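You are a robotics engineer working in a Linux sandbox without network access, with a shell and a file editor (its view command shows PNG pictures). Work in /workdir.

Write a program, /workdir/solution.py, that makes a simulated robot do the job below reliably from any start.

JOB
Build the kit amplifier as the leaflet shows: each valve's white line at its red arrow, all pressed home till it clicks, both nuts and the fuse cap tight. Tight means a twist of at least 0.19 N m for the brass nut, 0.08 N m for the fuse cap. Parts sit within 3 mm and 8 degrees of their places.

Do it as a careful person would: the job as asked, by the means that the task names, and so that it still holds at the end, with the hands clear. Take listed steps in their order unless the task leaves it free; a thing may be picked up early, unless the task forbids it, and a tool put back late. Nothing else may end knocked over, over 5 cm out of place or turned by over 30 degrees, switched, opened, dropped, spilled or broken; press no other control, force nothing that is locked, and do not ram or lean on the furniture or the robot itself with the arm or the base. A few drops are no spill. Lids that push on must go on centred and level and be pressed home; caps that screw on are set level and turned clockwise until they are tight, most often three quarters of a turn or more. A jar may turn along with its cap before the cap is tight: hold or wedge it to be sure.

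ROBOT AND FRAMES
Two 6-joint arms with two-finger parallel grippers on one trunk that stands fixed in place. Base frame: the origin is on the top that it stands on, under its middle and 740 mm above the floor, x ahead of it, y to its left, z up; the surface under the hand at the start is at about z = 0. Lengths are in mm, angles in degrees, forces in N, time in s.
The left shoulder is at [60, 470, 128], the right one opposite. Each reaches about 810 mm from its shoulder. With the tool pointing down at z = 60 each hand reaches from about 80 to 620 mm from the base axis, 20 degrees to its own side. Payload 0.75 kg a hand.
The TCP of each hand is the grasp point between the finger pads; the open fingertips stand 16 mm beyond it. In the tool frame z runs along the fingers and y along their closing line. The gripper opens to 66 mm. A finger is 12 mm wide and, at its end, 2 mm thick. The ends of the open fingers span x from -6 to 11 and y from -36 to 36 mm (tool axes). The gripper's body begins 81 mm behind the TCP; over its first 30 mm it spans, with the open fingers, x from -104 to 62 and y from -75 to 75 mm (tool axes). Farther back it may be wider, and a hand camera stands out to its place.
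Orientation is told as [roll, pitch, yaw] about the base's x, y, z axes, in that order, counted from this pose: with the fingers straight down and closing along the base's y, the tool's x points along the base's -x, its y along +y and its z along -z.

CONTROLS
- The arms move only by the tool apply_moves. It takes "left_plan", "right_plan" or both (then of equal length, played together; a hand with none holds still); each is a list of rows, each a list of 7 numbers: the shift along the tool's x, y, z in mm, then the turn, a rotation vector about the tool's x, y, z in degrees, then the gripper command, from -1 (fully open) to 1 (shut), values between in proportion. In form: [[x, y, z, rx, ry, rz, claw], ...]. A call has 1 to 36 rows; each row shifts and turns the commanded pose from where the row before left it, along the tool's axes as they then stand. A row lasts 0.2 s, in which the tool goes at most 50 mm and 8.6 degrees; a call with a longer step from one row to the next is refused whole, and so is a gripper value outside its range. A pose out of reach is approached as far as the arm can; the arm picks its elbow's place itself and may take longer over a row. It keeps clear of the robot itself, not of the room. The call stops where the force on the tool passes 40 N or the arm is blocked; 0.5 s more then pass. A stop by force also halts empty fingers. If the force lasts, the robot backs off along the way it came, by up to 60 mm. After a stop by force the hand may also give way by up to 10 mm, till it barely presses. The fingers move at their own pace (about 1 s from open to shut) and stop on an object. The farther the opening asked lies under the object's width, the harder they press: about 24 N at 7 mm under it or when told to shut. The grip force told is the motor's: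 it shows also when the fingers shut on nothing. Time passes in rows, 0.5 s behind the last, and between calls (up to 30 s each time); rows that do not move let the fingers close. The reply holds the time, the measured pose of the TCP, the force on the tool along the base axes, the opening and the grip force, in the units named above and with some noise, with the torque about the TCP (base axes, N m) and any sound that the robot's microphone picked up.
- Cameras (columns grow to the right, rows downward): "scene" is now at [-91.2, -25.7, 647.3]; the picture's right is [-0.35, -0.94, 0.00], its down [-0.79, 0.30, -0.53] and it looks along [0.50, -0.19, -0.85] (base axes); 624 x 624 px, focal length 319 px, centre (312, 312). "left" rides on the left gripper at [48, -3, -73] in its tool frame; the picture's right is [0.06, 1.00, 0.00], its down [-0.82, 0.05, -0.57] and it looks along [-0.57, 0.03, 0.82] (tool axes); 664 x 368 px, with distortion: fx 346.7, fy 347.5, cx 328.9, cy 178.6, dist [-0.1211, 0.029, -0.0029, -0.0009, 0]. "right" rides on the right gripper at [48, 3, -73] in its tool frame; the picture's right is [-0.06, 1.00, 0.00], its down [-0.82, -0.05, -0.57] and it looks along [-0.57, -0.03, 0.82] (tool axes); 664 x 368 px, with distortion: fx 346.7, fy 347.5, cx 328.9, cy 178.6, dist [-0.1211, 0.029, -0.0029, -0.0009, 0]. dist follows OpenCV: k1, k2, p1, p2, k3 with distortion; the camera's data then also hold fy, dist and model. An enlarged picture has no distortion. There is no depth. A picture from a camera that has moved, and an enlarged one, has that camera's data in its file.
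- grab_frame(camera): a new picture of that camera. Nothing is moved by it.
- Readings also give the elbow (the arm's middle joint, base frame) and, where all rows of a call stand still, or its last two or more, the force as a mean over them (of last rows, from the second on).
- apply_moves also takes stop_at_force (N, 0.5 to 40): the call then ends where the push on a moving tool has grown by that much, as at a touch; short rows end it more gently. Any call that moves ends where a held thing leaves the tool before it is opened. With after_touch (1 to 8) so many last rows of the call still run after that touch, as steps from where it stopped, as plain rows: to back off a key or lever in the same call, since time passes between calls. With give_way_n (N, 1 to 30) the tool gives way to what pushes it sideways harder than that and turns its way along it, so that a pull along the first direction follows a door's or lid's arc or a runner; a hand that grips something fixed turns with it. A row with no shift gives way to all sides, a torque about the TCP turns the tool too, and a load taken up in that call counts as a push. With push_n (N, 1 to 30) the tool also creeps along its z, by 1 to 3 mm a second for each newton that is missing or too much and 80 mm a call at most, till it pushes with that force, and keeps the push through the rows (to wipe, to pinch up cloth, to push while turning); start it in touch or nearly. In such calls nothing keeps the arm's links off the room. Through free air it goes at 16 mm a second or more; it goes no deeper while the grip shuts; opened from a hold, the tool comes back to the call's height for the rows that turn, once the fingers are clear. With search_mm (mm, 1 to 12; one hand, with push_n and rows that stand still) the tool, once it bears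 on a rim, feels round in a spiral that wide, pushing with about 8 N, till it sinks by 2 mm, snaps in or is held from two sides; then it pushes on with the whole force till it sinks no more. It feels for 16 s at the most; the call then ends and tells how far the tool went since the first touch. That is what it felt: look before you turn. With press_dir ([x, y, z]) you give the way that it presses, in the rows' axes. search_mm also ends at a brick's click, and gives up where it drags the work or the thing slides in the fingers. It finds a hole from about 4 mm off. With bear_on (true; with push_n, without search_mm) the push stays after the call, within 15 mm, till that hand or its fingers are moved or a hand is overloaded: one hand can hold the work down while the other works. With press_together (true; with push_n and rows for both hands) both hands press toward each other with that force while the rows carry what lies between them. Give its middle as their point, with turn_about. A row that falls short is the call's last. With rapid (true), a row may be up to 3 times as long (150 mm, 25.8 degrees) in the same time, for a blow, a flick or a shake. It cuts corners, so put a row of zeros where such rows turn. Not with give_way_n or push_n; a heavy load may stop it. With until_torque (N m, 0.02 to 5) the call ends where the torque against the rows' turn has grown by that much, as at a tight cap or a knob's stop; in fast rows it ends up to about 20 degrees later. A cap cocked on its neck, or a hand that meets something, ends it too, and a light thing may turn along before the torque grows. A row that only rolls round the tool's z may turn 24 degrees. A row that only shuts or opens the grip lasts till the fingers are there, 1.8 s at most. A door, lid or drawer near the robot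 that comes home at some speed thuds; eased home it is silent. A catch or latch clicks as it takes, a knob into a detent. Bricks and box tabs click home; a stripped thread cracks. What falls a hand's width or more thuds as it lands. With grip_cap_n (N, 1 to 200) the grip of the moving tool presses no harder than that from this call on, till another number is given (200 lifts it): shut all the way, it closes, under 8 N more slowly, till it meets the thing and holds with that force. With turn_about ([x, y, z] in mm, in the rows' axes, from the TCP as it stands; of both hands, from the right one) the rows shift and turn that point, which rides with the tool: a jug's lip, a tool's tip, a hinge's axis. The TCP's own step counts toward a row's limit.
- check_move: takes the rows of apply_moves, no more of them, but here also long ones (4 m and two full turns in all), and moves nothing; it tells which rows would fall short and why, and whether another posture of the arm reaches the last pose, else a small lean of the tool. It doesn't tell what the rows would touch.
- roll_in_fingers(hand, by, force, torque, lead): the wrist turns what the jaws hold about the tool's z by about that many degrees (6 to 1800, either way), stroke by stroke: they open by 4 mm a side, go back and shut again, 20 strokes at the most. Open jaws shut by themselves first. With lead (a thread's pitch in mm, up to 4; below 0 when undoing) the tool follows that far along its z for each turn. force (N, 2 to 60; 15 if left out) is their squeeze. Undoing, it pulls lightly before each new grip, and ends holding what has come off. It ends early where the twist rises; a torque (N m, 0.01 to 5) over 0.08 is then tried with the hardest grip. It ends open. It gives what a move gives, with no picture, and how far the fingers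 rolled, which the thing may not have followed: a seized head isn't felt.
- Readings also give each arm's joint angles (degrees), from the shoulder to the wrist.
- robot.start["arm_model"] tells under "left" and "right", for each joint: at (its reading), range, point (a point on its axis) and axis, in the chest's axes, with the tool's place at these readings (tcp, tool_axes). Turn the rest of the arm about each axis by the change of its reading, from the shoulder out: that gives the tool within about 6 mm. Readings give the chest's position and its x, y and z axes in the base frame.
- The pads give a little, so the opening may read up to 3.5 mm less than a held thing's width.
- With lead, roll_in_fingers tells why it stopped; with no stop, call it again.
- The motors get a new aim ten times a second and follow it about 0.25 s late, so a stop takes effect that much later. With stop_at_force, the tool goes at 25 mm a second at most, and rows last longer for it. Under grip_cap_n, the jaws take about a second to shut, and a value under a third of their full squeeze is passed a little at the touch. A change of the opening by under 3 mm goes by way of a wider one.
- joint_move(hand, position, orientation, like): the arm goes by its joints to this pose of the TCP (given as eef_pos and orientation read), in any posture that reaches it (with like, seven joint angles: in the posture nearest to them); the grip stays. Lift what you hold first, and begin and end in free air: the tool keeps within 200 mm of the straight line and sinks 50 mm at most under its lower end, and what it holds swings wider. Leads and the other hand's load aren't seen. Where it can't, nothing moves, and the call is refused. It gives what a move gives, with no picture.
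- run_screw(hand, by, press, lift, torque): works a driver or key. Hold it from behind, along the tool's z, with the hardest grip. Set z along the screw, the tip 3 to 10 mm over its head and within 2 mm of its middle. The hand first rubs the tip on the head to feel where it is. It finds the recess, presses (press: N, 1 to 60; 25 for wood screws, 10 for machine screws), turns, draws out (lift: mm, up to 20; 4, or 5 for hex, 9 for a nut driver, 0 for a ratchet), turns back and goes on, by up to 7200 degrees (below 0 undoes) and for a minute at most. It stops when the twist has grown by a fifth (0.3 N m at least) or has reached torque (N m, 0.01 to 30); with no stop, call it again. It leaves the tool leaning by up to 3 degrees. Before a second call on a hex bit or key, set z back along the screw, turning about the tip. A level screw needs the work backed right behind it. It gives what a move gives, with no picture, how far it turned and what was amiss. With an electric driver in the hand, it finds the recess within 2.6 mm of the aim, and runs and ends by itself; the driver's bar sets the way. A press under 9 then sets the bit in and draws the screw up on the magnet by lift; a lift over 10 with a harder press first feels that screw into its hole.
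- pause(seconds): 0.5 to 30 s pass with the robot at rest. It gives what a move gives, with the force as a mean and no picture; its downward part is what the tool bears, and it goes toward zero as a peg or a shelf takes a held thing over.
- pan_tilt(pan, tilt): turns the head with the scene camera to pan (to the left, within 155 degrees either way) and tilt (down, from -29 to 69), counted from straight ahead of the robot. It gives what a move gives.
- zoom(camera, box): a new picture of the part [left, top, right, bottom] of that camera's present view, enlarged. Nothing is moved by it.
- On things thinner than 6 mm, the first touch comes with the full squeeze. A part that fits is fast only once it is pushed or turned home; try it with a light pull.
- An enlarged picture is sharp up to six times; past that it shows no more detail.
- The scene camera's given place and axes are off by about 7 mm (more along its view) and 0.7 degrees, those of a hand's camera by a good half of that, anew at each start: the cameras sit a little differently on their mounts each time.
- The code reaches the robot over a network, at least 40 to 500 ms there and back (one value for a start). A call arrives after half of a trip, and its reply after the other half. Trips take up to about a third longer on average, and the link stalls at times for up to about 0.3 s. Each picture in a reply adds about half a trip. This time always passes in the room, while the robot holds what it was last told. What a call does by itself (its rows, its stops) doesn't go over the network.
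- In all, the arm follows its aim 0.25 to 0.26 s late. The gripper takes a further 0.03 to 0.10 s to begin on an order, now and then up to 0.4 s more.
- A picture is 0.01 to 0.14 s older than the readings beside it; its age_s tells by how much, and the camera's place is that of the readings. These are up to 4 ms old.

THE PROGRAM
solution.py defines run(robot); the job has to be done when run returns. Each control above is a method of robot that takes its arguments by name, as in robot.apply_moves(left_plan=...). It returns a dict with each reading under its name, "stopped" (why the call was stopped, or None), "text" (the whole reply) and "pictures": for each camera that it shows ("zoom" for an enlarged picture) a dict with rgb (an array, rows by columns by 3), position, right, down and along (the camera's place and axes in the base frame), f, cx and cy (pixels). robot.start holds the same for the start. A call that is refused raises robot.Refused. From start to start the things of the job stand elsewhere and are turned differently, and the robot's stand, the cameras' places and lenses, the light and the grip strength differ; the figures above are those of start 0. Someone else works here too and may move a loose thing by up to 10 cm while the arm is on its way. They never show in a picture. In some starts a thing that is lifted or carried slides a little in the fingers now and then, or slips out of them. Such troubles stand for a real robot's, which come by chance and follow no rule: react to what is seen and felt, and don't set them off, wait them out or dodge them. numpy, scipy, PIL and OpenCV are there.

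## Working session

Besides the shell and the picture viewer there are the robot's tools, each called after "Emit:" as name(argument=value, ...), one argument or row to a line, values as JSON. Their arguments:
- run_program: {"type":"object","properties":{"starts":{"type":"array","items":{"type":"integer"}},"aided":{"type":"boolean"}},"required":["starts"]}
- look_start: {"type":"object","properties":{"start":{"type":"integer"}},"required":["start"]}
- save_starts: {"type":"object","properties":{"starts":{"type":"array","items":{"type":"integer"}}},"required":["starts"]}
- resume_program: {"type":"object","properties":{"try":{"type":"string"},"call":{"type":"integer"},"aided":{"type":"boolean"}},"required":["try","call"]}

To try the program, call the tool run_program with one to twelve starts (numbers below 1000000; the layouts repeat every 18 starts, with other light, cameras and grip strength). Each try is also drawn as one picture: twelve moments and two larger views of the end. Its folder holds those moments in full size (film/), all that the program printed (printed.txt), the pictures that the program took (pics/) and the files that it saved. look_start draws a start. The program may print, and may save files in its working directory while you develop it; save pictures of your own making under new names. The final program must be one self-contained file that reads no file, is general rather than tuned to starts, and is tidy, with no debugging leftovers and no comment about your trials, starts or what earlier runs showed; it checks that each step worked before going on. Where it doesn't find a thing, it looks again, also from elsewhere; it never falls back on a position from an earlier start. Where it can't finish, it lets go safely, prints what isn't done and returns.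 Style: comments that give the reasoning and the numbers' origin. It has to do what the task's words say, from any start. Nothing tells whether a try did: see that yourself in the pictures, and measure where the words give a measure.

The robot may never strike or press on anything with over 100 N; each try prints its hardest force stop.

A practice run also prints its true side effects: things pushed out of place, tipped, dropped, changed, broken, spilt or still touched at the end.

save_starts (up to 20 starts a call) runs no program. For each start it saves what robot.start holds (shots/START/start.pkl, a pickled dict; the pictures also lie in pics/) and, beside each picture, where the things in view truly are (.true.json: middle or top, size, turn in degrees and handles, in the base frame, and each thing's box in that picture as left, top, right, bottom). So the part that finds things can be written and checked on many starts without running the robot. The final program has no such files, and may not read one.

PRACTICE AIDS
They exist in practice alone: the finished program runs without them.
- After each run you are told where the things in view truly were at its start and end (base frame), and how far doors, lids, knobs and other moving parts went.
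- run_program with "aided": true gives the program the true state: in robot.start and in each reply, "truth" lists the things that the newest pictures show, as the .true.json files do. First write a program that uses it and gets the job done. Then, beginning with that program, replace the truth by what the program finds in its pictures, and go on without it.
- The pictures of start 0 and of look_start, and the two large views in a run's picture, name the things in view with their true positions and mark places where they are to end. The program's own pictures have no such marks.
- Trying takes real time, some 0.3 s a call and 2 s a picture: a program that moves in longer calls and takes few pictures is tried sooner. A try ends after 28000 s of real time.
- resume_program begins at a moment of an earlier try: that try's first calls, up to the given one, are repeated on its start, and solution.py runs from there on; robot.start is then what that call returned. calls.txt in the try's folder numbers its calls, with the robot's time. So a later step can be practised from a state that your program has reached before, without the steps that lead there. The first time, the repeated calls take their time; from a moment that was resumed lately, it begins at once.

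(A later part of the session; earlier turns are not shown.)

```bash
cd /workdir && cat src/60_bench.py
```

```text
# ---------------------------------------------------------------------------------------------
# The bench: what is known to be where, and how to find out
# ---------------------------------------------------------------------------------------------

# The table within reach of the arms: x from, x to, y from, y to.
TABLE = (-60, 640, -680, 500)
AZIMUTHS = np.arange(0, 360, 10)
SPINS = np.array([turn(2, azimuth) for azimuth in AZIMUTHS])


def pointing_down(at, yaw=0.0, pitch=0.0):
    return shift(*at) @ turn(2, yaw) @ turn(1, pitch) @ TOOL_DOWN


def robot_solids():
    """The flange of the head's pole, and each arm's plate, base and the box behind it."""
    solids = [Solid(np.eye(4), 35, 52)]
    for y in (-470, 470):
        solids += [Solid(shift(60, y), 12, 99), Solid(shift(60, y), 100, 72),
                   Solid(shift(-70, y), 65, half=(65, 60))]
    return solids


class Bench:
    """The robot and its map of the table."""

    def __init__(self, robot):
        self.robot, self.calibration = robot, Calibration()
        self.arms = [Arm(robot, name, self.calibration) for name in ("left", "right")]
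        self.loose, self.mounted, self.lookalikes = [], [], []
        self.racks, self.leaflets = [], []
        # For each kind of part that a hand has lost, where that happened.
        self.lost = {}
        # Till the wall on the right is seen, it is taken to stand close by the arm's base.
        self.wall = -600.0
        # After troubles, plans get chance costs of up to this much, so that they are not repeated.
        self.whim, self.chance = 0.0, np.random.default_rng(0)
        self.overview = self.mosaic = self.clutter = None

    @property
    def chassis(self):
        return self.calibration.chassis()

    def supports(self):
        return ([shape.solid(pose) for shape, pose in self.racks]
                + [LEAFLET.solid(pose) for pose in self.leaflets]
                + [Solid(self.chassis, PLATE + 1, half=(162, 97))] + robot_solids())

    def level(self, point):
        """The height of what a part there lies on: the chassis or the table."""
        return PLATE * (abs(put(inverse(self.chassis), point)[:2]) < (150, 95)).all()

    def parts(self, but=None):
        for part in self.mounted:
            part.pose = self.chassis @ part.seat
        return [part for part in self.loose + self.mounted + self.lookalikes if part is not but]

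    def solids(self, but=None):
        """All that hides things."""
        return (self.supports() + [Solid(self.chassis @ shift(*FUSE_HOLDER), 68, 6.5)]
                + [part.solid for part in self.parts(but)])

    def obstacles(self, but=None):
        """All that a hand must keep off. The robot itself gives its pole a wide berth."""
        fittings = ([(at, PLATE + height, radius) for at, radius, height, _, _ in SOCKETS]
                    + [(at, 108, 3) for at in STUDS] + [(at, 63.5, 3) for at in SHAFTS] + [(LAMP, 61, 4.6)])
        return (self.solids(but) + [Solid(self.chassis @ shift(*at), *size) for at, *size in fittings]
                + [Solid(np.eye(4), 700, 26), Solid(np.eye(4), 40, 60),
                   Solid(shift(300, self.wall - 50), 900, half=(700, 50))])

    # Looking

    def look(self, camera, points=None, margin=12):
        """A picture with the hands masked; enlarged about some points, if those are given."""
        if points is None:
            view = self.view(self.robot.grab_frame(camera=camera)["pictures"][camera], camera)
        else:
            whole = self.overview
            if camera != "scene":
                whole = View(self.robot.start["pictures"][camera], camera)
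                whole.joints = self.calibration.arms[camera].q
            whole.pose = self.calibration.camera(whole)
            pixels, scale = whole.project(points), whole.scale(points.mean(0))
            half = np.maximum(np.ptp(pixels, axis=0) / 2 + margin * scale, 32 * scale)
            half = whole.size * np.clip((half / whole.size).max(), 1 / 12, 1 / 2)
            middle = np.clip((pixels.min(0) + pixels.max(0)) / 2, half, whole.size - half)
            view = self.view(self.zoom(camera, *middle - half, *middle + half), camera)
        return view

    def glance(self, arm):
        """A hand's picture to seek parts in. The fingers' edges may lie 10 pixels off their mask."""
        view = self.look(arm.name)
        view.covered = cv2.dilate(view.covered, np.ones((25, 25)))
        return view

    def zoom(self, camera, *box):
        return self.robot.zoom(camera=camera, box=[*map(float, box)])["pictures"]["zoom"]

    def view(self, picture, camera):
        view = View(picture, camera)
        for arm in self.arms:
            if camera == arm.name:
                view.joints = arm.joints_at(view.stated @ inverse(arm.mount))
            if camera in ("scene", arm.name):
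                for piece in hand_pieces(arm.width)[:None if camera == "scene" else 4]:
                    view.cover(put(arm.pose, corners(piece)))
        view.pose = self.calibration.camera(view)
        return view

    def fit_chassis(self, view, wide=False, learn=True, hiding=()):
        """Fits the chassis to a view; if that holds, the calibration learns from it."""
        def outline(view, pose):
            rows = chassis_outline(put(inverse(pose), view.eye))
            return unhidden(np.column_stack([put(pose, rows[:, :3]), rows]), view.eye, hiding)[:, 3:]

        hiding = [*hiding, *(part.solid for part in self.parts() if part in self.mounted)]
        slopes, noise, expected = self.calibration.apparent(view)
        if not learn:
            expected = expected + np.diag([1.5, 1.5, 0.5, 0.1, 0.1, 0.3]) ** 2
        starts = [self.chassis]
        if wide:
            # Before calibration a hand's camera is off by up to 10 degrees and 30 mm. So poses are
            # drawn from what is expected, and each is swung about the camera to where it fits best.
            edges, drawn = EdgeMap(view, 2, 1.0), []
            rows = outline(view, self.chassis)[::2]
            for x in [np.zeros(6), *self.chance.multivariate_normal(np.zeros(6), 1.5 * expected, 150)]:
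                pose = self.chassis @ twist(x)
                for reach in (110, 4):
                    score, offset = edges.best(moved(pose, rows), reach)
                    swing = np.r_[0, 0, 0, np.degrees(offset[::-1] / view.focal * (-1, 1)), 0]
                    pose = view.pose @ twist(swing) @ inverse(view.pose) @ pose
                drawn.append((score, pose))
            starts += [pose for _, pose in sorted(drawn, key=lambda entry: -entry[0])[:7]]
        reaches = (8, 6, 5, 4, 3, 2, 2)[0 if wide else 1:]
        fit = max((Fit([view], outline, self.chassis, expected, reaches, start) for start in starts),
                  key=lambda fit: fit.hits)
        # True fits have 70 to 90 % of their samples on edges, false ones under 50 %.
        fit.sound = fit.support > 0.6 and fit.hits > 25
        if learn and fit.sound:
            self.calibration.learn(view, fit, slopes, noise)
        return fit

    def find_chassis(self):
        self.overview = self.look("scene")
        for rough in [self.chassis] * bool(self.racks) + chassis_candidates(self.overview):
            self.calibration.free_chassis(rough)
            plate = put(rough, rectangle(-150, 150, -95, 95, PLATE, 30)[:, :3])
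            if self.fit_chassis(self.look("scene", plate, 25), wide=True).sound:
                return
        raise Trouble("the chassis is not to be seen")

    def calibrate(self):
        """Each hand looks at the chassis from five sides, high above all that stands about; from
        more if some of those show it poorly."""
        for arm in self.arms:
            higher = lifted(arm.pose, max(230 - arm.pose[2, 3], 0))
            stops = [q for q in map(arm.solve, (higher, self.home(arm))) if q is not None]
            arm.sync()
            arm.follow(arm.sweep(*stops))
        self.robot.pan_tilt(pan=0, tilt=60)
        self.find_chassis()
        sides = [(0, 0, 220, 90), (60, 0, 190, 70), (0, -25, 190, 110), (-60, 0, 190, 70), (0, 15, 200, 70),
                 (30, -12, 240, 110), (-30, -12, 240, 110), (0, 0, 260, 120), (0, -12, 180, 80)]
        for arm in self.arms:
            middle, good = self.chassis[:3, 3], 0
            for tried, (aside, pitch, height, back) in enumerate(sides):
                yaw = heading(middle - arm.shoulder) + aside
                way = (middle - put(turn(2, yaw), back * EX) - arm.shoulder) * (1, 1, 0)
                at = arm.shoulder * (1, 1, 0) + unit(way) * min(length(way), 470) + height * EZ
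                q = arm.solve(pointing_down(at, yaw, pitch))
                if q is not None and (tried < 5 or good < 4):
                    arm.sync()
                    arm.follow(arm.sweep(q))
                    good += self.fit_chassis(self.look(arm.name), wide=good < 3).sound
            arm.follow(arm.sweep(arm.reach(self.home(arm))))
            if good < 3:
                raise Trouble(f"the {arm.name} hand's camera does not make out the chassis")

    def survey(self):
        """Maps the table from eight enlarged pictures of the scene camera, joined into one."""
        for arm in self.arms:
            self.park(arm)
        self.find_chassis()
        side = int(0.48 * self.overview.focal[0])
        tiles = [[self.zoom("scene", x, y, x + side, y + side) for x in 312 + side * np.arange(-2, 2)]
                 for y in (322 - side, 322)]
        joined = np.vstack([np.hstack([tile["rgb"] for tile in row]) for row in tiles])
        self.mosaic = self.view({**tiles[0][0], "rgb": joined}, "scene")
        self.overview.pose = self.mosaic.pose
        if not self.racks:
            self.map_furniture()
        self.map_parts()

    def map_furniture(self):
        self.wall = min(self.wall, table_end(self.overview) + 4)
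        for _ in range(2):
            pose = find_furniture([self.overview, self.mosaic], LEAFLET, range(-24, 25, 2),
                                  (380, 710, -500, 930), self.supports()[:-7])
            self.leaflets += [pose] * (pose is not None)
        for rack in RACKS:
            pose = find_furniture([self.mosaic], rack, range(-6, 7, 2), TABLE, self.supports()[:-7])
            self.racks += [(rack, pose)] * (pose is not None)

    def map_parts(self):
        """Forgets the parts that are no longer where they were, and finds all that are missing."""
        def gone(part):
            hiding = in_the_way(self.solids(part), view, part.kind, part.pose)
            shown = unhidden(put(part.pose, part.kind.points), view.eye, hiding)
            return (view.shows(view.project(shown)).sum() > 0.5 * len(part.kind.points)
                    and recognised(view, part.kind, part.pose, STANDING, hiding, 2).score < 0.35)

        view = self.mosaic
        for parts in (self.lookalikes, self.loose):
            for part in [*filter(gone, parts)]:
                parts.remove(part)
                if parts is self.loose:
                    self.lost[part.kind] = part.centre
        self.adopt([view], self.missing(), TABLE)
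        plate = Solid(self.chassis, PLATE, half=(150, 95))
        self.adopt([view], {kind: 1 for kind in self.missing() if kind in self.lost},
                   np.c_[plate.low, plate.high][:2].ravel(), PLATE)
        # Edges that no known thing explains may be those of something low, like another kit's parts.
        plain = view.without(self.solids())
        plain.covered = cv2.dilate(plain.covered, np.ones((9, 9)))
        edges = np.clip((view.slopes - 3) / 6, 0, 1) * (plain.covered == 0)
        self.clutter = cv2.GaussianBlur(edges.astype(np.float32), (0, 0), 3 * view.scale(300 * EX))

    def missing(self):
        have = [part.kind for part in self.loose + self.mounted]
        return {kind: kind.count - have.count(kind) for kind in KINDS if have.count(kind) < kind.count}

    def adopt(self, views, wanted, zone, level=0.0):
        found = find_parts(views, wanted, zone, self.supports(), self.racks, self.parts(), level)
        self.loose += found
        self.wall = min([self.wall] + [part.centre[1] - 75 for part in found])
        return found

    def cluttered(self, points):
        """How much unexplained detail the scene camera saw at some points, from 0 to 1."""
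        return self.mosaic.sample(self.mosaic.project(points), self.clutter)[..., 0]

    def in_sight(self, view, points):
        """Which points a view shows."""
        shown = view.shows(view.project(points))
        for solid in self.solids():
            shown &= ~solid.hides(points, view.eye)
        return shown

    def search(self, kind):
        """Looks for a part with the hands' cameras: first where the scene camera can't see, and
        near where it was lost. Failing that, what was turned down before gets another look."""
        x, y = np.meshgrid(np.arange(*TABLE[:2], 20), np.arange(*TABLE[2:], 20))
        spots = np.stack([x.ravel(), y.ravel(), 0.0 * x.ravel() + 14], 1)
        if kind in self.lost:
            spots[Solid(self.chassis, PLATE, half=(150, 95)).gap(spots) < 0, 2] += PLATE
        far = np.min([length(spots - arm.shoulder) for arm in self.arms], 0)
        free = np.min([solid.gap(spots) for solid in self.supports()], 0) > 12
        costs = (3 * length(spots - self.lost[kind]) if kind in self.lost else far)
        order = np.argsort(costs + 600 * self.in_sight(self.mosaic, spots))
        spots = spots[order][(free & (far < 660))[order]]
        while len(spots):
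            level = spots[:, 2] == spots[0, 2]
            near = level & (length(spots - spots[0]) < 70)
            middle = spots[near].mean(0)
            view = self.look_from_above(middle)
            if view is not None:
                zone = np.repeat(middle[:2], 2) + (-130, 130, -130, 130)
                if self.adopt([view], {kind: 1}, zone, middle[2] - 14):
                    return
                near = level & (length(spots - middle) < 110) & self.in_sight(view, spots)
            near[0] = True
            spots = spots[~near]
        doubted = [part for part in self.lookalikes if part.kind is kind]
        if not doubted:
            raise Trouble(f"no {kind.name} is to be found")
        self.lookalikes.remove(doubted[0])
        self.loose.append(doubted[0])

    def look_from_above(self, point):
        """A hand's picture of a point from 230 mm away; None if no hand has a clear view."""
        arm = min(self.arms, key=lambda arm: length(arm.shoulder - point))
        # The camera looks between the fingers at this point of the tool frame.
        aim = put(arm.mount, 230 * unit(np.array([0, -0.2, 1])))
        tilts = np.array([turn(1, tilt) for tilt in (0, 20, -20, 40)])
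        tools = (shift(*point) @ SPINS[::3, None, None] @ tilts[:, None] @ SPINS[::3] @ TOOL_DOWN
                 @ shift(*-aim)).reshape(-1, 4, 4)
        eyes = (tools @ arm.mount)[:, :3, 3]
        costs = self.strain(arm, tools) + 8 * (1 - unit(eyes - point)[:, 2])
        hand = np.vstack([BODY_POINTS, finger_points(OPENING)])
        for k in np.argsort(costs)[:min(np.isfinite(costs).sum(), 100)]:
            if (len(unhidden(point[None], eyes[k], self.supports()))
                    and clearances(self.obstacles(), tools[k:k + 1], hand) > 15):
                self.take_turn(arm)
                arm.set_opening(OPENING)
                with contextlib.suppress(Trouble):
                    self.travel(arm, tools[k])
                    return self.glance(arm)
        return None

    # Moving about

    def strain(self, arm, tools):
        """What a posture costs: nothing with all joints well within their ranges, infinity beyond.

        The elbow has the widest margin, since the joints jitter when the arm is nearly straight.
        """
        q = joints(arm.shoulder, tools) - self.calibration.offsets(arm.name, np.zeros(6))
        low, high = q - JOINT_LOW, JOINT_HIGH - q
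        cramped = np.maximum(1 - np.minimum(low / (20, 20, 45, 30, 20, 20), high / 15), 0)
        cost = cramped ** 2 @ (4, 4, 7, 4, 4, 2) + (q[..., 3] / 60) ** 2
        possible = (np.minimum(low, high) > 3).all(-1) & (arm.elbow_y(q) > self.wall + 6)
        return np.where(possible, cost, np.inf)

    @staticmethod
    def home(arm):
        """Where a hand waits: out of the other's way and of the scene camera's view of the table."""
        return pointing_down((300, arm.shoulder[1], 280))

    def park(self, arm):
        if length(arm.pose[:3, 3] - self.home(arm)[:3, 3]) > 60:
            self.travel(arm, self.home(arm))

    def take_turn(self, arm):
        for other in self.arms:
            if other is not arm:
                self.park(other)

    def travel(self, arm, goal):
        """Takes a hand, and what it holds, through free air to a pose."""
        width = arm.width if arm.load else max(arm.width, (1 - arm.claw) * OPENING / 2)
        points = [BODY_POINTS, finger_points(width)]
        if arm.load:
            points.append(put(arm.hold, arm.load.kind.points))
        arm.sync()
        stops = route(arm, goal, self.obstacles(arm.load), np.vstack(points), self.wall)
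        arm.follow(arm.sweep(*stops))
```

```bash
cd /workdir && cat src/35_parts.py src/70_plan.py
```

```text
# ---------------------------------------------------------------------------------------------
# The parts. Each is round about its z axis, which runs from its foot to its top. A valve's white
# line faces its -y and a knob's pointer its +y, so that when seated they have the chassis's axes.
# ---------------------------------------------------------------------------------------------

class Kind:
    """What a kind of part looks like.

    profile: (radius, height) from the foot up. rings: the circles that show as edges.
    opaque: drums (radius, foot, top) that hide what is behind them.
    paints: bands (radius, height, radius, height) with their colour.
    dome: the profile of the mirror inside a valve's top.
    """

    def __init__(self, name, count, profile, rings, opaque, paints, dome=()):
        self.name, self.count, self.paints = name, count, paints
        self.profile = np.array(profile, float)
        self.radius, self.height = self.profile.max(0)
        self.middle, self.outlines = self.height / 2 * EZ, {}
        spacing = np.clip(self.height / 30, 1.5, 2.5)
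        self.opaque = [Solid(shift(z=foot + 0.2), top - foot - 0.4, r - 0.4)
                       for r, foot, top in opaque]
        self.rings = np.vstack([arc(0, 0, z, r, int(6.3 * r / spacing) + 2) for r, z in rings])
        sides, bends = [], []
        for line in filter(len, (profile, dome)):
            line = np.array([(0, line[0][1]), *line, (0, line[-1][1])], float)
            ways = unit(np.diff(line, axis=0))
            sides += [stroke((*a, 0), (*b, 0), int(length(b - a) / spacing + 0.7))[:, [0, 1, 3, 4]]
                      for a, b in zip(line, line[1:]) if b[1] > a[1]]
            for (r, z), below, above in zip(line[1:], ways, ways[1:]):
                if (r, z) not in rings and below[0] * above[1] > below[1] * above[0]:
                    rows = arc(0, 0, z, r, int(6.3 * r / spacing) + 2)
                    normals = [way[1] * unit(rows[:, :3] * (1, 1, 0)) - way[0] * EZ
                               for way in (below, above)]
                    bends.append(np.hstack([rows, *normals]))
        self.sides, self.bends = np.vstack(sides), np.vstack(bends + [np.zeros((0, 12))])
        self.points = np.vstack([arc(0, 0, z, np.interp(z, *self.profile.T[::-1]), 12)[:, :3]
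                                 for z in np.linspace(0, self.height, int(self.height / 7) + 2)])

    def outline(self, eye):
        """The edges seen from a point in the part's frame. Those from 2 degrees and a tenth of
        the distance away are as good, and the part is round, so each is worked out only once."""
        way = eye - self.middle
        key = round(heading((length(way[:2]), way[2])) / 2), round(10 * np.log(length(way)))
        if key not in self.outlines:
            self.outlines[key] = self.edges_from(
                self.middle + put(turn(1, -2 * key[0]), np.exp(key[1] / 10) * EX))
        return moved(turn(2, heading(way)), self.outlines[key])

    def edges_from(self, eye):
        sight = eye - self.bends[:, :3]
        grazed = (sight * self.bends[:, 6:9]).sum(1) * (sight * self.bends[:, 9:]).sum(1) < 0
        edges = [self.rings, self.bends[grazed, :6]]
        # A side is seen edge-on where its normal stands square to the line of sight.
        r, z, outward, upward = self.sides.T
        cosine = (r + outward / upward * (eye[2] - z)) / max(length(eye[:2]), 1e-6)
        for sign in (-1, 1):
            a = np.arctan2(eye[1], eye[0]) + sign * np.arccos(np.clip(cosine, -1, 1))
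            c, s = np.cos(a), np.sin(a)
            edges.append(np.stack([r * c, r * s, z, outward * c, outward * s, upward], 1)
                         [abs(cosine) < 0.97])
        edges = np.vstack(edges)
        # Foreshortened edges keep a fitting share of their samples, spread by the golden ratio.
        share = length(np.cross(edges[:, 3:], unit(eye - edges[:, :3])))
        return unhidden(edges[np.arange(len(edges)) * 0.618 % 1 < share], eye, self.opaque)

    def solid(self, pose):
        return Solid(pose, self.height, self.radius)

    def painted(self, eye):
        """For each paint, points of it that face the eye."""
        for (r0, z0, r1, z1), colour in self.paints:
            points = np.vstack([arc(0, 0, z0 + k * (z1 - z0), r0 + k * (r1 - r0), 24)[:, :3]
                                for k in (0.2, 0.5, 0.8)])
            normals = unit(points * (1, 1, 0)) * (z1 - z0) - EZ * (r1 - r0)
            # Seen at a slant, bare metal mirrors what is round it.
            facing = (unit(normals) * unit(eye - points)).sum(1) > (0.45 if colour is COPPER else 0.2)
            yield unhidden(points[facing], eye, self.opaque), colour


# A colour is a range of log(red / green), log(blue / green) and log(brightness), wide enough for
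# sun and shade and for the cameras' colour casts.
DARK = (-0.35, 0.4), (-0.5, 0.3), (0, 4.2)
SLATE = (-0.2, 0.1), (-0.1, 0.18), (3.2, 4.8)
WHITE = (-0.18, 0.16), (-0.18, 0.12), (4.3, 6)
CREAM = (-0.13, 0.12), (-0.24, 0.02), (4.85, 6)
PALE = (-0.18, 0.3), (-0.45, 0.12), (4.2, 6)
GOLD = (-0.05, 0.33), (-1.15, -0.6), (3.8, 5.6)
COPPER = (0.45, 0.8), (-1.25, -0.45), (3.4, 4.8)
RED = (0.8, 2), (-0.55, 0.3), (2.8, 4.8)
BRICK = (0.45, 2), (-0.4, 0.3), (2.8, 4.8)
BLUE = (-0.8, 0.1), (0.25, 0.8), (3.3, 5.1)
WOOD = (0.05, 0.32), (-0.5, -0.1), (4, 5.4)
PLAIN = SLATE, CREAM, GOLD, BLUE

TRANSFORMER = Kind("transformer", 2, [(27.5, 0), (27.5, 41.5), (25.5, 44)],
                   [(27.5, 0), (27.5, 7.8), (27.5, 14), (26.5, 43), (3.3, 44)], [(27.5, 0, 42)],
                   [((27.5, 16, 27.5, 40), DARK), ((24, 44, 6, 44), SLATE)])
NUT = Kind("brass nut", 2, [(7.8, 0), (7.8, 4), (12.5, 4), (12.5, 13)],
           [(12.5, 4), (12.5, 13), (3, 13)], [(12.5, 4, 13)], [((11.5, 13, 4, 13), GOLD), ((8.5, 4, 11.5, 4), GOLD)])
CAPACITOR = Kind("capacitor", 2, [(8, 0), (8, 8), (14, 8), (14, 58)],
                 [(14, 8), (14, 13.2), (14, 16.4), (14, 58), (11.5, 58)], [(14, 8, 58)],
                 [((14, 20, 14, 55), BLUE), ((10, 58, 1, 58), WHITE)])
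RECTIFIER = Kind("rectifier valve", 1,
                 [(9.3, 0), (9.3, 10), (16, 10), (16, 28.5), (13.5, 28.5), (18.3, 63), (13, 82),
                  (12.7, 94), (10, 98), (3, 102)],
                 [(16, 10), (16, 28.5), (11.6, 38), (11.6, 81.5), (11, 92.5)],
                 [(16, 10, 28.5), (6, 38, 81), (11.6, 81, 82), (11, 92.5, 95.5), (8, 95, 98)],
                 [((16, 12, 16, 27), BRICK)],
                 [(11, 92.5), (9.8, 96), (3.5, 99)])
POWER_VALVE = Kind("power valve", 2,
                   [(9.3, 0), (9.3, 10), (16, 10), (16, 28.3), (14.6, 28.3), (14.6, 83), (12.5, 90),
                    (4, 95)],
                   [(16, 10), (16, 28.3), (11.9, 37), (11.9, 76.3), (11.2, 85.5)],
                   [(16, 10, 28.3), (6, 37, 76), (11.9, 75.8, 76.8), (11.2, 85.5, 88), (8, 88, 91)],
                   [((16, 12, 16, 27), DARK)],
                   [(11.2, 85.5), (9, 89.5), (3, 92)])
SMALL_VALVE = Kind("small valve", 2,
                   [(5.6, 0), (5.6, 7), (10.3, 7), (10.4, 49), (7.5, 54.5), (2, 57)],
                   [(10.3, 7), (10.2, 12), (8.4, 18), (8.4, 44.7), (8.2, 46.8)],
                   [(10.2, 7, 12), (4.5, 18, 44), (8.4, 44.2, 45.2), (8.2, 46.8, 50), (6, 50, 52.5)],
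                   [((10.2, 7.5, 10.2, 11.5), DARK)],
                   [(8.2, 46.8), (7.4, 50.5), (2, 53.7)])
SHIELD = Kind("valve shield", 2, [(14.1, 0), (14.1, 48)],
              [(14.1, 0), (14.1, 10.5), (14.1, 37.7), (14.1, 48), (12, 48)], [(14.1, 0, 48)],
              [((14.1, 12, 14.1, 47), COPPER), ((14.1, 48, 12, 48), COPPER)])
FUSE = Kind("fuse", 1, [(3.1, 0), (3.1, 32)], [(3.1, 26.3), (3.1, 32), (3.1, 5.5), (3.1, 0)], [(3.1, 0, 32)],
            [((3, 15, 3, 26), WHITE)])
FUSE_CAP = Kind("fuse cap", 1, [(10.8, 0), (10.5, 30)], [(10.8, 0), (10.5, 30)], [(10.5, 0, 30)],
                [((10.8, 3, 10.5, 27), DARK), ((9.5, 30, 1, 30), SLATE)])
JEWEL = Kind("lamp lens", 1, [(9, 0), (9, 11), (4, 17)], [(9, 0), (9, 11)], [(9, 0, 11), (6, 11, 14)],
             [((8.5, 11.5, 4, 17), RED), ((9, 1, 9, 10), RED)])
KNOB = Kind("pointer knob", 2, [(14, 0), (13.3, 16.5), (11.5, 18.7)], [(14, 0), (12.5, 17.7)],
            [(13.4, 0, 17)], [((11, 18.7, 2, 18.7), CREAM), ((14, 1, 13.4, 16), PALE)])
KINDS = [TRANSFORMER, NUT, CAPACITOR, RECTIFIER, SMALL_VALVE, SHIELD, POWER_VALVE, FUSE, FUSE_CAP,
         JEWEL, KNOB]


# ---------------------------------------------------------------------------------------------
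# Choosing hands, grasps and ways. Costs are rough measures of risk: 1 is worth avoiding.
# ---------------------------------------------------------------------------------------------

# Where the pads meet a part: the height on its axis, and how far beyond the TCP that lies. The
# second grip is for where the first has no room. The rectifier rolls on its bulge, so it is
# taken by its straight top.
GRIPS = {TRANSFORMER: [(28, 6), (26, 11)], NUT: [(9, 11), (10, 12.5)],
         CAPACITOR: [(41, 5), (38, 11)], RECTIFIER: [(88, 11), (63, 11)],
         SMALL_VALVE: [(38, 6), (36, 11)], SHIELD: [(38, 6), (36, 11)],
         POWER_VALVE: [(57, 5), (57, 11)], FUSE: [(24, 12), (19, 20.7)],
         FUSE_CAP: [(22, 10), (24, 12)], JEWEL: [(7.5, 12), (8, 13.5)], KNOB: [(11, 10), (12, 12)]}
KEYED = (*BASES, KNOB)
# Setting a part down on the way and taking it up again; laying it out in the open before that.
DETOUR, LAYING_OUT = 3.0, 17.0


def girth(kind, grasp):
    """The part's width between the pads, whose ends lie about 10 mm beyond the TCP."""
    height = grasp[..., 2, 3] + 10 * grasp[..., 2, 2]
    return 2 * np.interp(height[..., None] + (-5, 0, 5), *kind.profile.T[::-1]).max(-1)


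def shallow(kind, tilt):
    """How far beyond the TCP a lying part's axis is if the fingertips' lower corner, 7 mm from
    their middle, keeps 1.2 mm over the table; 13.5 mm at least."""
    tilt = np.radians(abs(tilt))
    return max(16.5 + (1.2 + 7 * np.cos(tilt) - kind.radius) / np.sin(tilt), 13.5)


def standoff(kind, grasp):
    """How far back along the tool the fingertips are well clear of a part (35 mm at least)."""
    depths = (grasp[..., :3, 2] @ kind.points.T).min(-1) - (grasp[..., :3, 2] * grasp[..., :3, 3]).sum(-1)
    return np.maximum(26.5 - depths, 35)


def backed(tools, distances):
    tools = np.array(tools)
    tools[..., :3, 3] -= np.asarray(distances)[..., None] * tools[..., :3, 2]
    return tools


def lift_off(arm, tool):
    """Where a hand goes with a part just gripped: up, and outward if it is beside the arm's base."""
    outward = (tool[:3, 3] - arm.shoulder) * (1, 1, 0)
    return shift(*12 * unit(outward) * (length(outward) < 165)) @ lifted(tool, 25)


def cheapest(costs):
    return np.unravel_index(costs.argmin(), costs.shape)


class Place:
    """Where a part belongs: its pose on the chassis, and the heights above that pose at which
    its foot meets a rim on the way down."""

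    def __init__(self, kind, at, foot, rims):
        self.kind, self.seat, self.rims = kind, shift(*at, foot), [rim - foot for rim in rims]


class Planner:
    """Weighs the ways to bring parts of one kind to their places.

    A table holds a cost for each grasp: a row for each grip and tilt, a column for each azimuth
    about the part's axis. A grasp is the tool's pose in the part's frame.
    """

    def __init__(self, bench, kind):
        self.bench, self.kind, self.tables, self.free_spots = bench, kind, {}, None
        rows = [(*grip, tilt, 0, (0.4 + 1.6 * (kind is RECTIFIER)) * k) for k, grip in enumerate(GRIPS[kind])
                for tilt in (0, 12, -12, 25, -25, 45, -45, 60, -60)]
        self.usual = len(rows)
        # A fallen part, or one close by an arm's base, may leave room only for the very
        # fingertips, at one of its ends or with the edge of the pads.
        rows += [(share * kind.height, shallow(kind, tilt), tilt, 0, 1 + 4 * abs(share - 0.55))
                 for share in (0.25, 0.42, 0.6, 0.85) for tilt in (45, -45, 60, -60, 75, -75, 90, -90)]
        rows += [(height, 12, tilt, aside, 2.5) for height in (GRIPS[kind][1][0], 0.45 * kind.height)
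                 for tilt in (12, -12, 25, -25) for aside in (-3.5, 3.5)]
        self.all_grasps = SPINS @ np.array([shift(z=height) @ turn(1, tilt) @ TOOL_DOWN @ shift(aside, 0, -depth)
                                            for height, depth, tilt, aside, _ in rows])[:, None]
        self.grasps, self.awkward = self.all_grasps[:self.usual], np.array(rows)[:, 4:]
        # Held level, a part swings about pads that are far from its middle.
        self.overhang = abs(np.array(rows)[:, :1] - kind.height / 2) / 20

    def table(self, arm, pose, grasps, rise, but=None, fine=False):
        """The cost of each grasp of a part at a pose, and the opening to come and go with.

        The part must be able to rise by so much. Fine work wants a steady, upright hand.
        """
        key = arm.name, pose.tobytes(), grasps.tobytes()
        if key not in self.tables:
            tools, strain = pose @ grasps, self.bench.strain
            leaning = np.degrees(np.arccos(np.clip(-tools[..., 2, 2], -1, 1)))
            costs = (strain(arm, tools) * (1 if fine else 0.5) + (leaning / (15 if fine else 40)) ** 2
                     + 0.3 * strain(arm, lifted(tools, rise))
                     + 0.1 * strain(arm, backed(tools, standoff(self.kind, grasps))))
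            costs[leaning > 75] = np.inf
            openings, girths = np.zeros(costs.shape), girth(self.kind, grasps).round()
            for width in np.unique(girths[np.isfinite(costs)]):
                these = np.isfinite(costs) & (girths == width)
                extra, openings[these] = self.room(tools[these], width, but, not fine)
                costs[these] += extra
            costs += self.bench.whim * self.bench.chance.random(costs.shape)
            self.spare_base(arm, tools, standoff(self.kind, grasps), costs)
            self.tables[key] = costs, openings
        return self.tables[key]

    @staticmethod
    def spare_base(arm, tools, standoffs, costs):
        """Adds to the costs what the robot's guard round the arm's base forbids.

        To within 5 mm, it keeps five points of the wide open hand so far from four points in
        the base. Grasps that come near that are put to check_move, till the four best are known.
        """
        base = [arm.shoulder * (1, 1, 0) + (x, y, 54) for x in (-18, 29) for y in (-19, 19)]
        hand = np.array([(4, -33, 12, 1), (4, 33, 12, 1), (1, -42, -44, 1), (1, 42, -44, 1), (-76, 0, -117, 1)])
        placed = (hand @ np.swapaxes(tools, -1, -2))[..., :3]
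        gaps = (length(placed[..., None, :] - base).min(-1) - (88, 88, 109, 109, 92)).min(-1)
        costs += np.where(gaps < -9, np.inf, (np.maximum(15 - gaps, 0) / 8) ** 2)
        for barred in arm.barred:
            costs += 8 * ((length(tools[..., :3, 3] - barred[:3, 3]) < 15)
                          & (length(tools[..., :3, 0] - barred[:3, 0]) < 0.45))
        known = 0
        for k in np.argsort(costs, None)[:np.isfinite(costs).sum() * (gaps.min() < 13)]:
            k = np.unravel_index(k, costs.shape)
            before = backed(tools[k], standoffs[k])
            if gaps[k] > 13 or known < 4 and arm.permits(lifted(before, 60), lifted(before, 30), before,
                                                         tools[k], lift_off(arm, tools[k])):
                known += 1
            else:
                costs[k] = np.inf

    def room(self, tools, width, but, on_table):
        """What the things round a hand cost, and how wide its fingers can open."""
        solids = self.bench.obstacles(but)
        gaps = clearances(solids, tools, BODY_POINTS)
        costs, openings = np.full(len(tools), np.inf), np.zeros(len(tools))
        for margin, needed, cost in ((9, 4, 0), (5, 3, 1), (3, 1.5, 3), (2, -1, 10)):
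            left = np.flatnonzero(np.isinf(costs) & (gaps > 3))
            if len(left):
                opening = min(width + 2 * margin, OPENING)
                # Below the fingertips 1 mm is enough: hence the lift.
                fits = left[clearances(solids, lifted(tools[left], needed - 1),
                                       finger_points(opening)) > needed]
                costs[fits], openings[fits] = cost, opening
        if on_table:
            tips = np.array([(x, side * (width / 2 + out), 13, 1)
                             for x in (-5, 5) for side in (-1, 1) for out in (6, 13)])
            tips = (tips @ tools.transpose(0, 2, 1))[..., :3]
            costs += 8 * (self.bench.cluttered(tips) * (tips[..., 2] < 18)).mean(1)
        return costs + (np.maximum(15 - gaps, 0) / 8) ** 2, openings

    def at_place(self, arm, place, grasps, but):
        """The table for mounting a part."""
        pose = self.bench.chassis @ place.seat
        costs, openings = self.table(arm, pose, grasps, place.rims[0] + 10, but, fine=True)
        # The hand's camera looks along the tool's -x, and should have the chassis before it.
        inward = unit(self.bench.chassis[:2, 3] - pose[:2, 3])
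        return costs + 0.3 * (1 + (pose @ grasps)[..., :2, 0] @ inward), openings

    def stroke(self, arm, part):
        """For screwing a part down: (cost, first grasp, degrees free to turn clockwise, opening)."""
        costs, openings = self.table(arm, part.pose, self.grasps, 10, part, fine=True)
        free = (costs < costs.min(1)[:, None] + 3.5) & (self.bench.strain(arm, part.pose @ self.grasps) < 8)
        steps = np.cumprod([np.roll(free, k, 1) for k in range(29)], 0).sum(0) - 1
        costs = costs.min(1)[:, None] + self.awkward[:self.usual] + 25 / np.maximum(steps, 0.1)
        row, column = cheapest(costs)
        passed = (column - np.arange(max(steps[row, column], 0) + 1)) % len(AZIMUTHS)
        return costs[row, column], self.grasps[row, column], 10 * steps[row, column], openings[row, passed].min()

    def prod(self, arm, part):
        """For pressing on a part's top with the fingertips: (cost, tool pose in its frame)."""
        grasps = SPINS @ np.array([shift(z=self.kind.height) @ turn(1, tilt) @ TOOL_DOWN @ shift(z=-16)
                                   for tilt in (0, 12, -12, 25, -25)])[:, None]
        tools = part.pose @ grasps
        costs = (self.table(arm, part.pose, grasps, 18, part, fine=True)[0]
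                 + length(tools - arm.pose)[..., :3].sum(-1) / 300 + 0.2 * (1 - tools[..., :3, 0] @ arm.pose[:3, 0]))
        return costs.min(), grasps[cheapest(costs)]

    def spots(self, radius):
        """Bare places of a radius on the table, and what each costs."""
        bench = self.bench
        spots = table_spots(bench.mosaic, (0, 560, -560, 480), 30)
        gaps = np.min([solid.gap(spots + 5 * EZ) for solid in bench.obstacles()], 0) - radius
        keep = (gaps > 14) & bench.in_sight(bench.mosaic, spots + 25 * EZ)
        keep &= np.all([length((spots - arm.shoulder)[:, :2]) > 210 for arm in bench.arms], 0)
        spots, gaps = spots[keep], gaps[keep]
        around = spots[:, None] + np.vstack([arc(0, 0, 3, r, 12)[:, :3]
                                             for r in (5, radius, radius + 12)])
        return spots, (20 * bench.cluttered(around).mean(1) + (np.maximum(40 - gaps, 0) / 20) ** 2
                       + bench.whim * bench.chance.random(len(spots)))

    def likely_spots(self, radius, target, *uses):
        """The few spots most worth weighing in full, judged by reach alone; a use is an arm and
        its grasps."""
        if self.free_spots is None or self.free_spots[0] != radius:
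            self.free_spots = radius, *self.spots(radius)
        _, spots, own = self.free_spots
        places = np.array([shift(*spot) for spot in spots]).reshape(-1, 1, 1, 4, 4)
        costs, chosen = own + length(spots - target) / 500, []
        for arm, grasps in uses:
            tools = places @ grasps[:, ::3]
            costs = costs + (0.6 * self.bench.strain(arm, lifted(tools, 20))
                             + 3 * (1 + tools[..., 2, 2])).min((1, 2))
        for k in np.argsort(costs)[:np.isfinite(costs).sum()]:
            if len(chosen) < 3 and all(length(spots[k] - spots[j]) > 50 for j in chosen):
                chosen.append(k)
        return [(shift(*spots[k]), own[k]) for k in chosen]

    def laid_out(self, arm):
        """Yields (cost, pose) for laying the held part flat where a better grasp is free."""
        kind, grasp = self.kind, inverse(arm.hold)
        flat = turn(1, 90) @ shift(*-kind.middle) @ min(SPINS, key=lambda spin: (spin @ grasp)[0, 3])
        # A part that is thinner than the fingertips is let go just above the table.
        tips = put(flat @ grasp, finger_points(2 * kind.radius))[:, 2].min()
        flat = SPINS[::3] @ lifted(flat, max(kind.radius, 1.3 - tips))
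        for spot, cost in self.likely_spots(kind.height / 2 + 8, arm.pose[:3, 3], (arm, self.grasps[:5])):
            for pose in spot @ flat:
                down = self.table(arm, pose, grasp[None, None], 15, arm.load)[0].min()
                # Only a grasp that leans well toward the part's top can stand it up.
                yield cost + down + self.table(arm, pose, self.grasps[14:], 25, arm.load)[0].min(), pose

    def ways(self, part, place, arm, direct):
        """Yields (cost, grasp, opening to take it with, pose to set it down in or None) for an arm.

        If the arm already holds the part, its grasp is given. A part that is round, or whose
        line is yet unknown, can be mounted at any azimuth; else only at the one it was taken at.
        """
        def mounting(costs):
            if self.kind not in KEYED:
                return np.broadcast_to(costs.min(1)[:, None], costs.shape)
            if part.marked:
                return costs
            luck = np.minimum(costs, costs.min() + DETOUR + 1).mean(1)
            return np.broadcast_to(luck[:, None], costs.shape)

        if arm.load is part:
            grasps = (SPINS @ inverse(arm.hold))[None]
            taking, openings = np.where(AZIMUTHS == 0, 0, np.inf)[None], np.zeros((1, 36))
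        else:
            at_ease = part.upright and length((part.centre - arm.shoulder)[:2]) > 150
            grasps = self.grasps if at_ease else self.all_grasps
            taking, openings = self.table(arm, part.pose, grasps, 25, part)
            taking = taking + (self.awkward + self.overhang * (not part.upright))[:len(grasps)]
        if np.isinf(taking).all():
            return
        usable = taking.min(1) < taking.min() + 12
        grasps, taking, openings = grasps[usable], taking[usable], openings[usable]
        if direct:
            costs = taking + mounting(self.at_place(arm, place, grasps, arm.load)[0])
            best = cheapest(costs)
            yield costs[best], grasps[best], openings[best], None
            if costs[best] < taking.min() + DETOUR + 1:
                return
        target = put(self.bench.chassis, place.seat[:3, 3])
        for taker in self.bench.arms:
            later = self.at_place(taker, place, self.grasps, arm.load)[0] + self.awkward[:self.usual]
            if np.isinf(later).all():
                continue
            # By the time it is taken up again its line is known.
            if not (self.kind in KEYED and part.marked):
                later = np.broadcast_to(later.min(1)[:, None], later.shape)
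            for spot, cost in self.likely_spots(self.kind.radius, target, (arm, grasps), (taker, self.grasps[:5])):
                down = self.table(arm, spot, grasps, 15, arm.load)[0]
                up = self.table(taker, spot, self.grasps, 25, arm.load)[0]
                for k, spin in enumerate(SPINS):
                    first = taking + np.roll(down, -k, 1)
                    second = min((np.roll(up, -k, 1) + later).min(), 40)
                    best = cheapest(first)
                    yield DETOUR + cost + first[best] + second, grasps[best], openings[best], spot @ spin

    def best(self, part, place, arms, direct=True):
        """The cheapest way: (cost, arm, grasp, opening, pose to set the part down in or None)."""
        ways = [(way[0], arm, *way[1:]) for arm in arms for way in self.ways(part, place, arm, direct)]
        least = min([way[0] for way in ways], default=np.inf)
        for arm in arms if least > LAYING_OUT and not part.upright else ():
            if arm.load is part:
                ways += [(LAYING_OUT + cost, arm, None, None, pose) for cost, pose in self.laid_out(arm)]
            elif not part.laid_out:
                costs, openings = self.table(arm, part.pose, self.all_grasps, 25, part)
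                best = cheapest(costs + self.awkward)
                ways.append((LAYING_OUT + costs[best], arm, self.all_grasps[best], openings[best], None))
        return min(ways, key=lambda way: way[0], default=(np.inf,))

    def choose(self, parts, places):
        """The part and place to do next, with an eye to the pair that is left, and the way."""
        def vacant(place, part):
            needed = put(self.bench.chassis @ place.seat, self.kind.points)
            return all(other.solid.gap(needed).min() > 3 for other in parts if other is not part)

        ways = {(part, place): self.best(part, place, self.bench.arms) if vacant(place, part) else (np.inf,)
                for part in parts for place in places}

        def in_all(pair):
            rest = [way[0] for other, way in ways.items() if not set(other) & set(pair)]
            return ways[pair][0] + 0.9 * min(min(rest, default=0), 30)

        pair = min(ways, key=in_all)
        return *pair, ways[pair]
```

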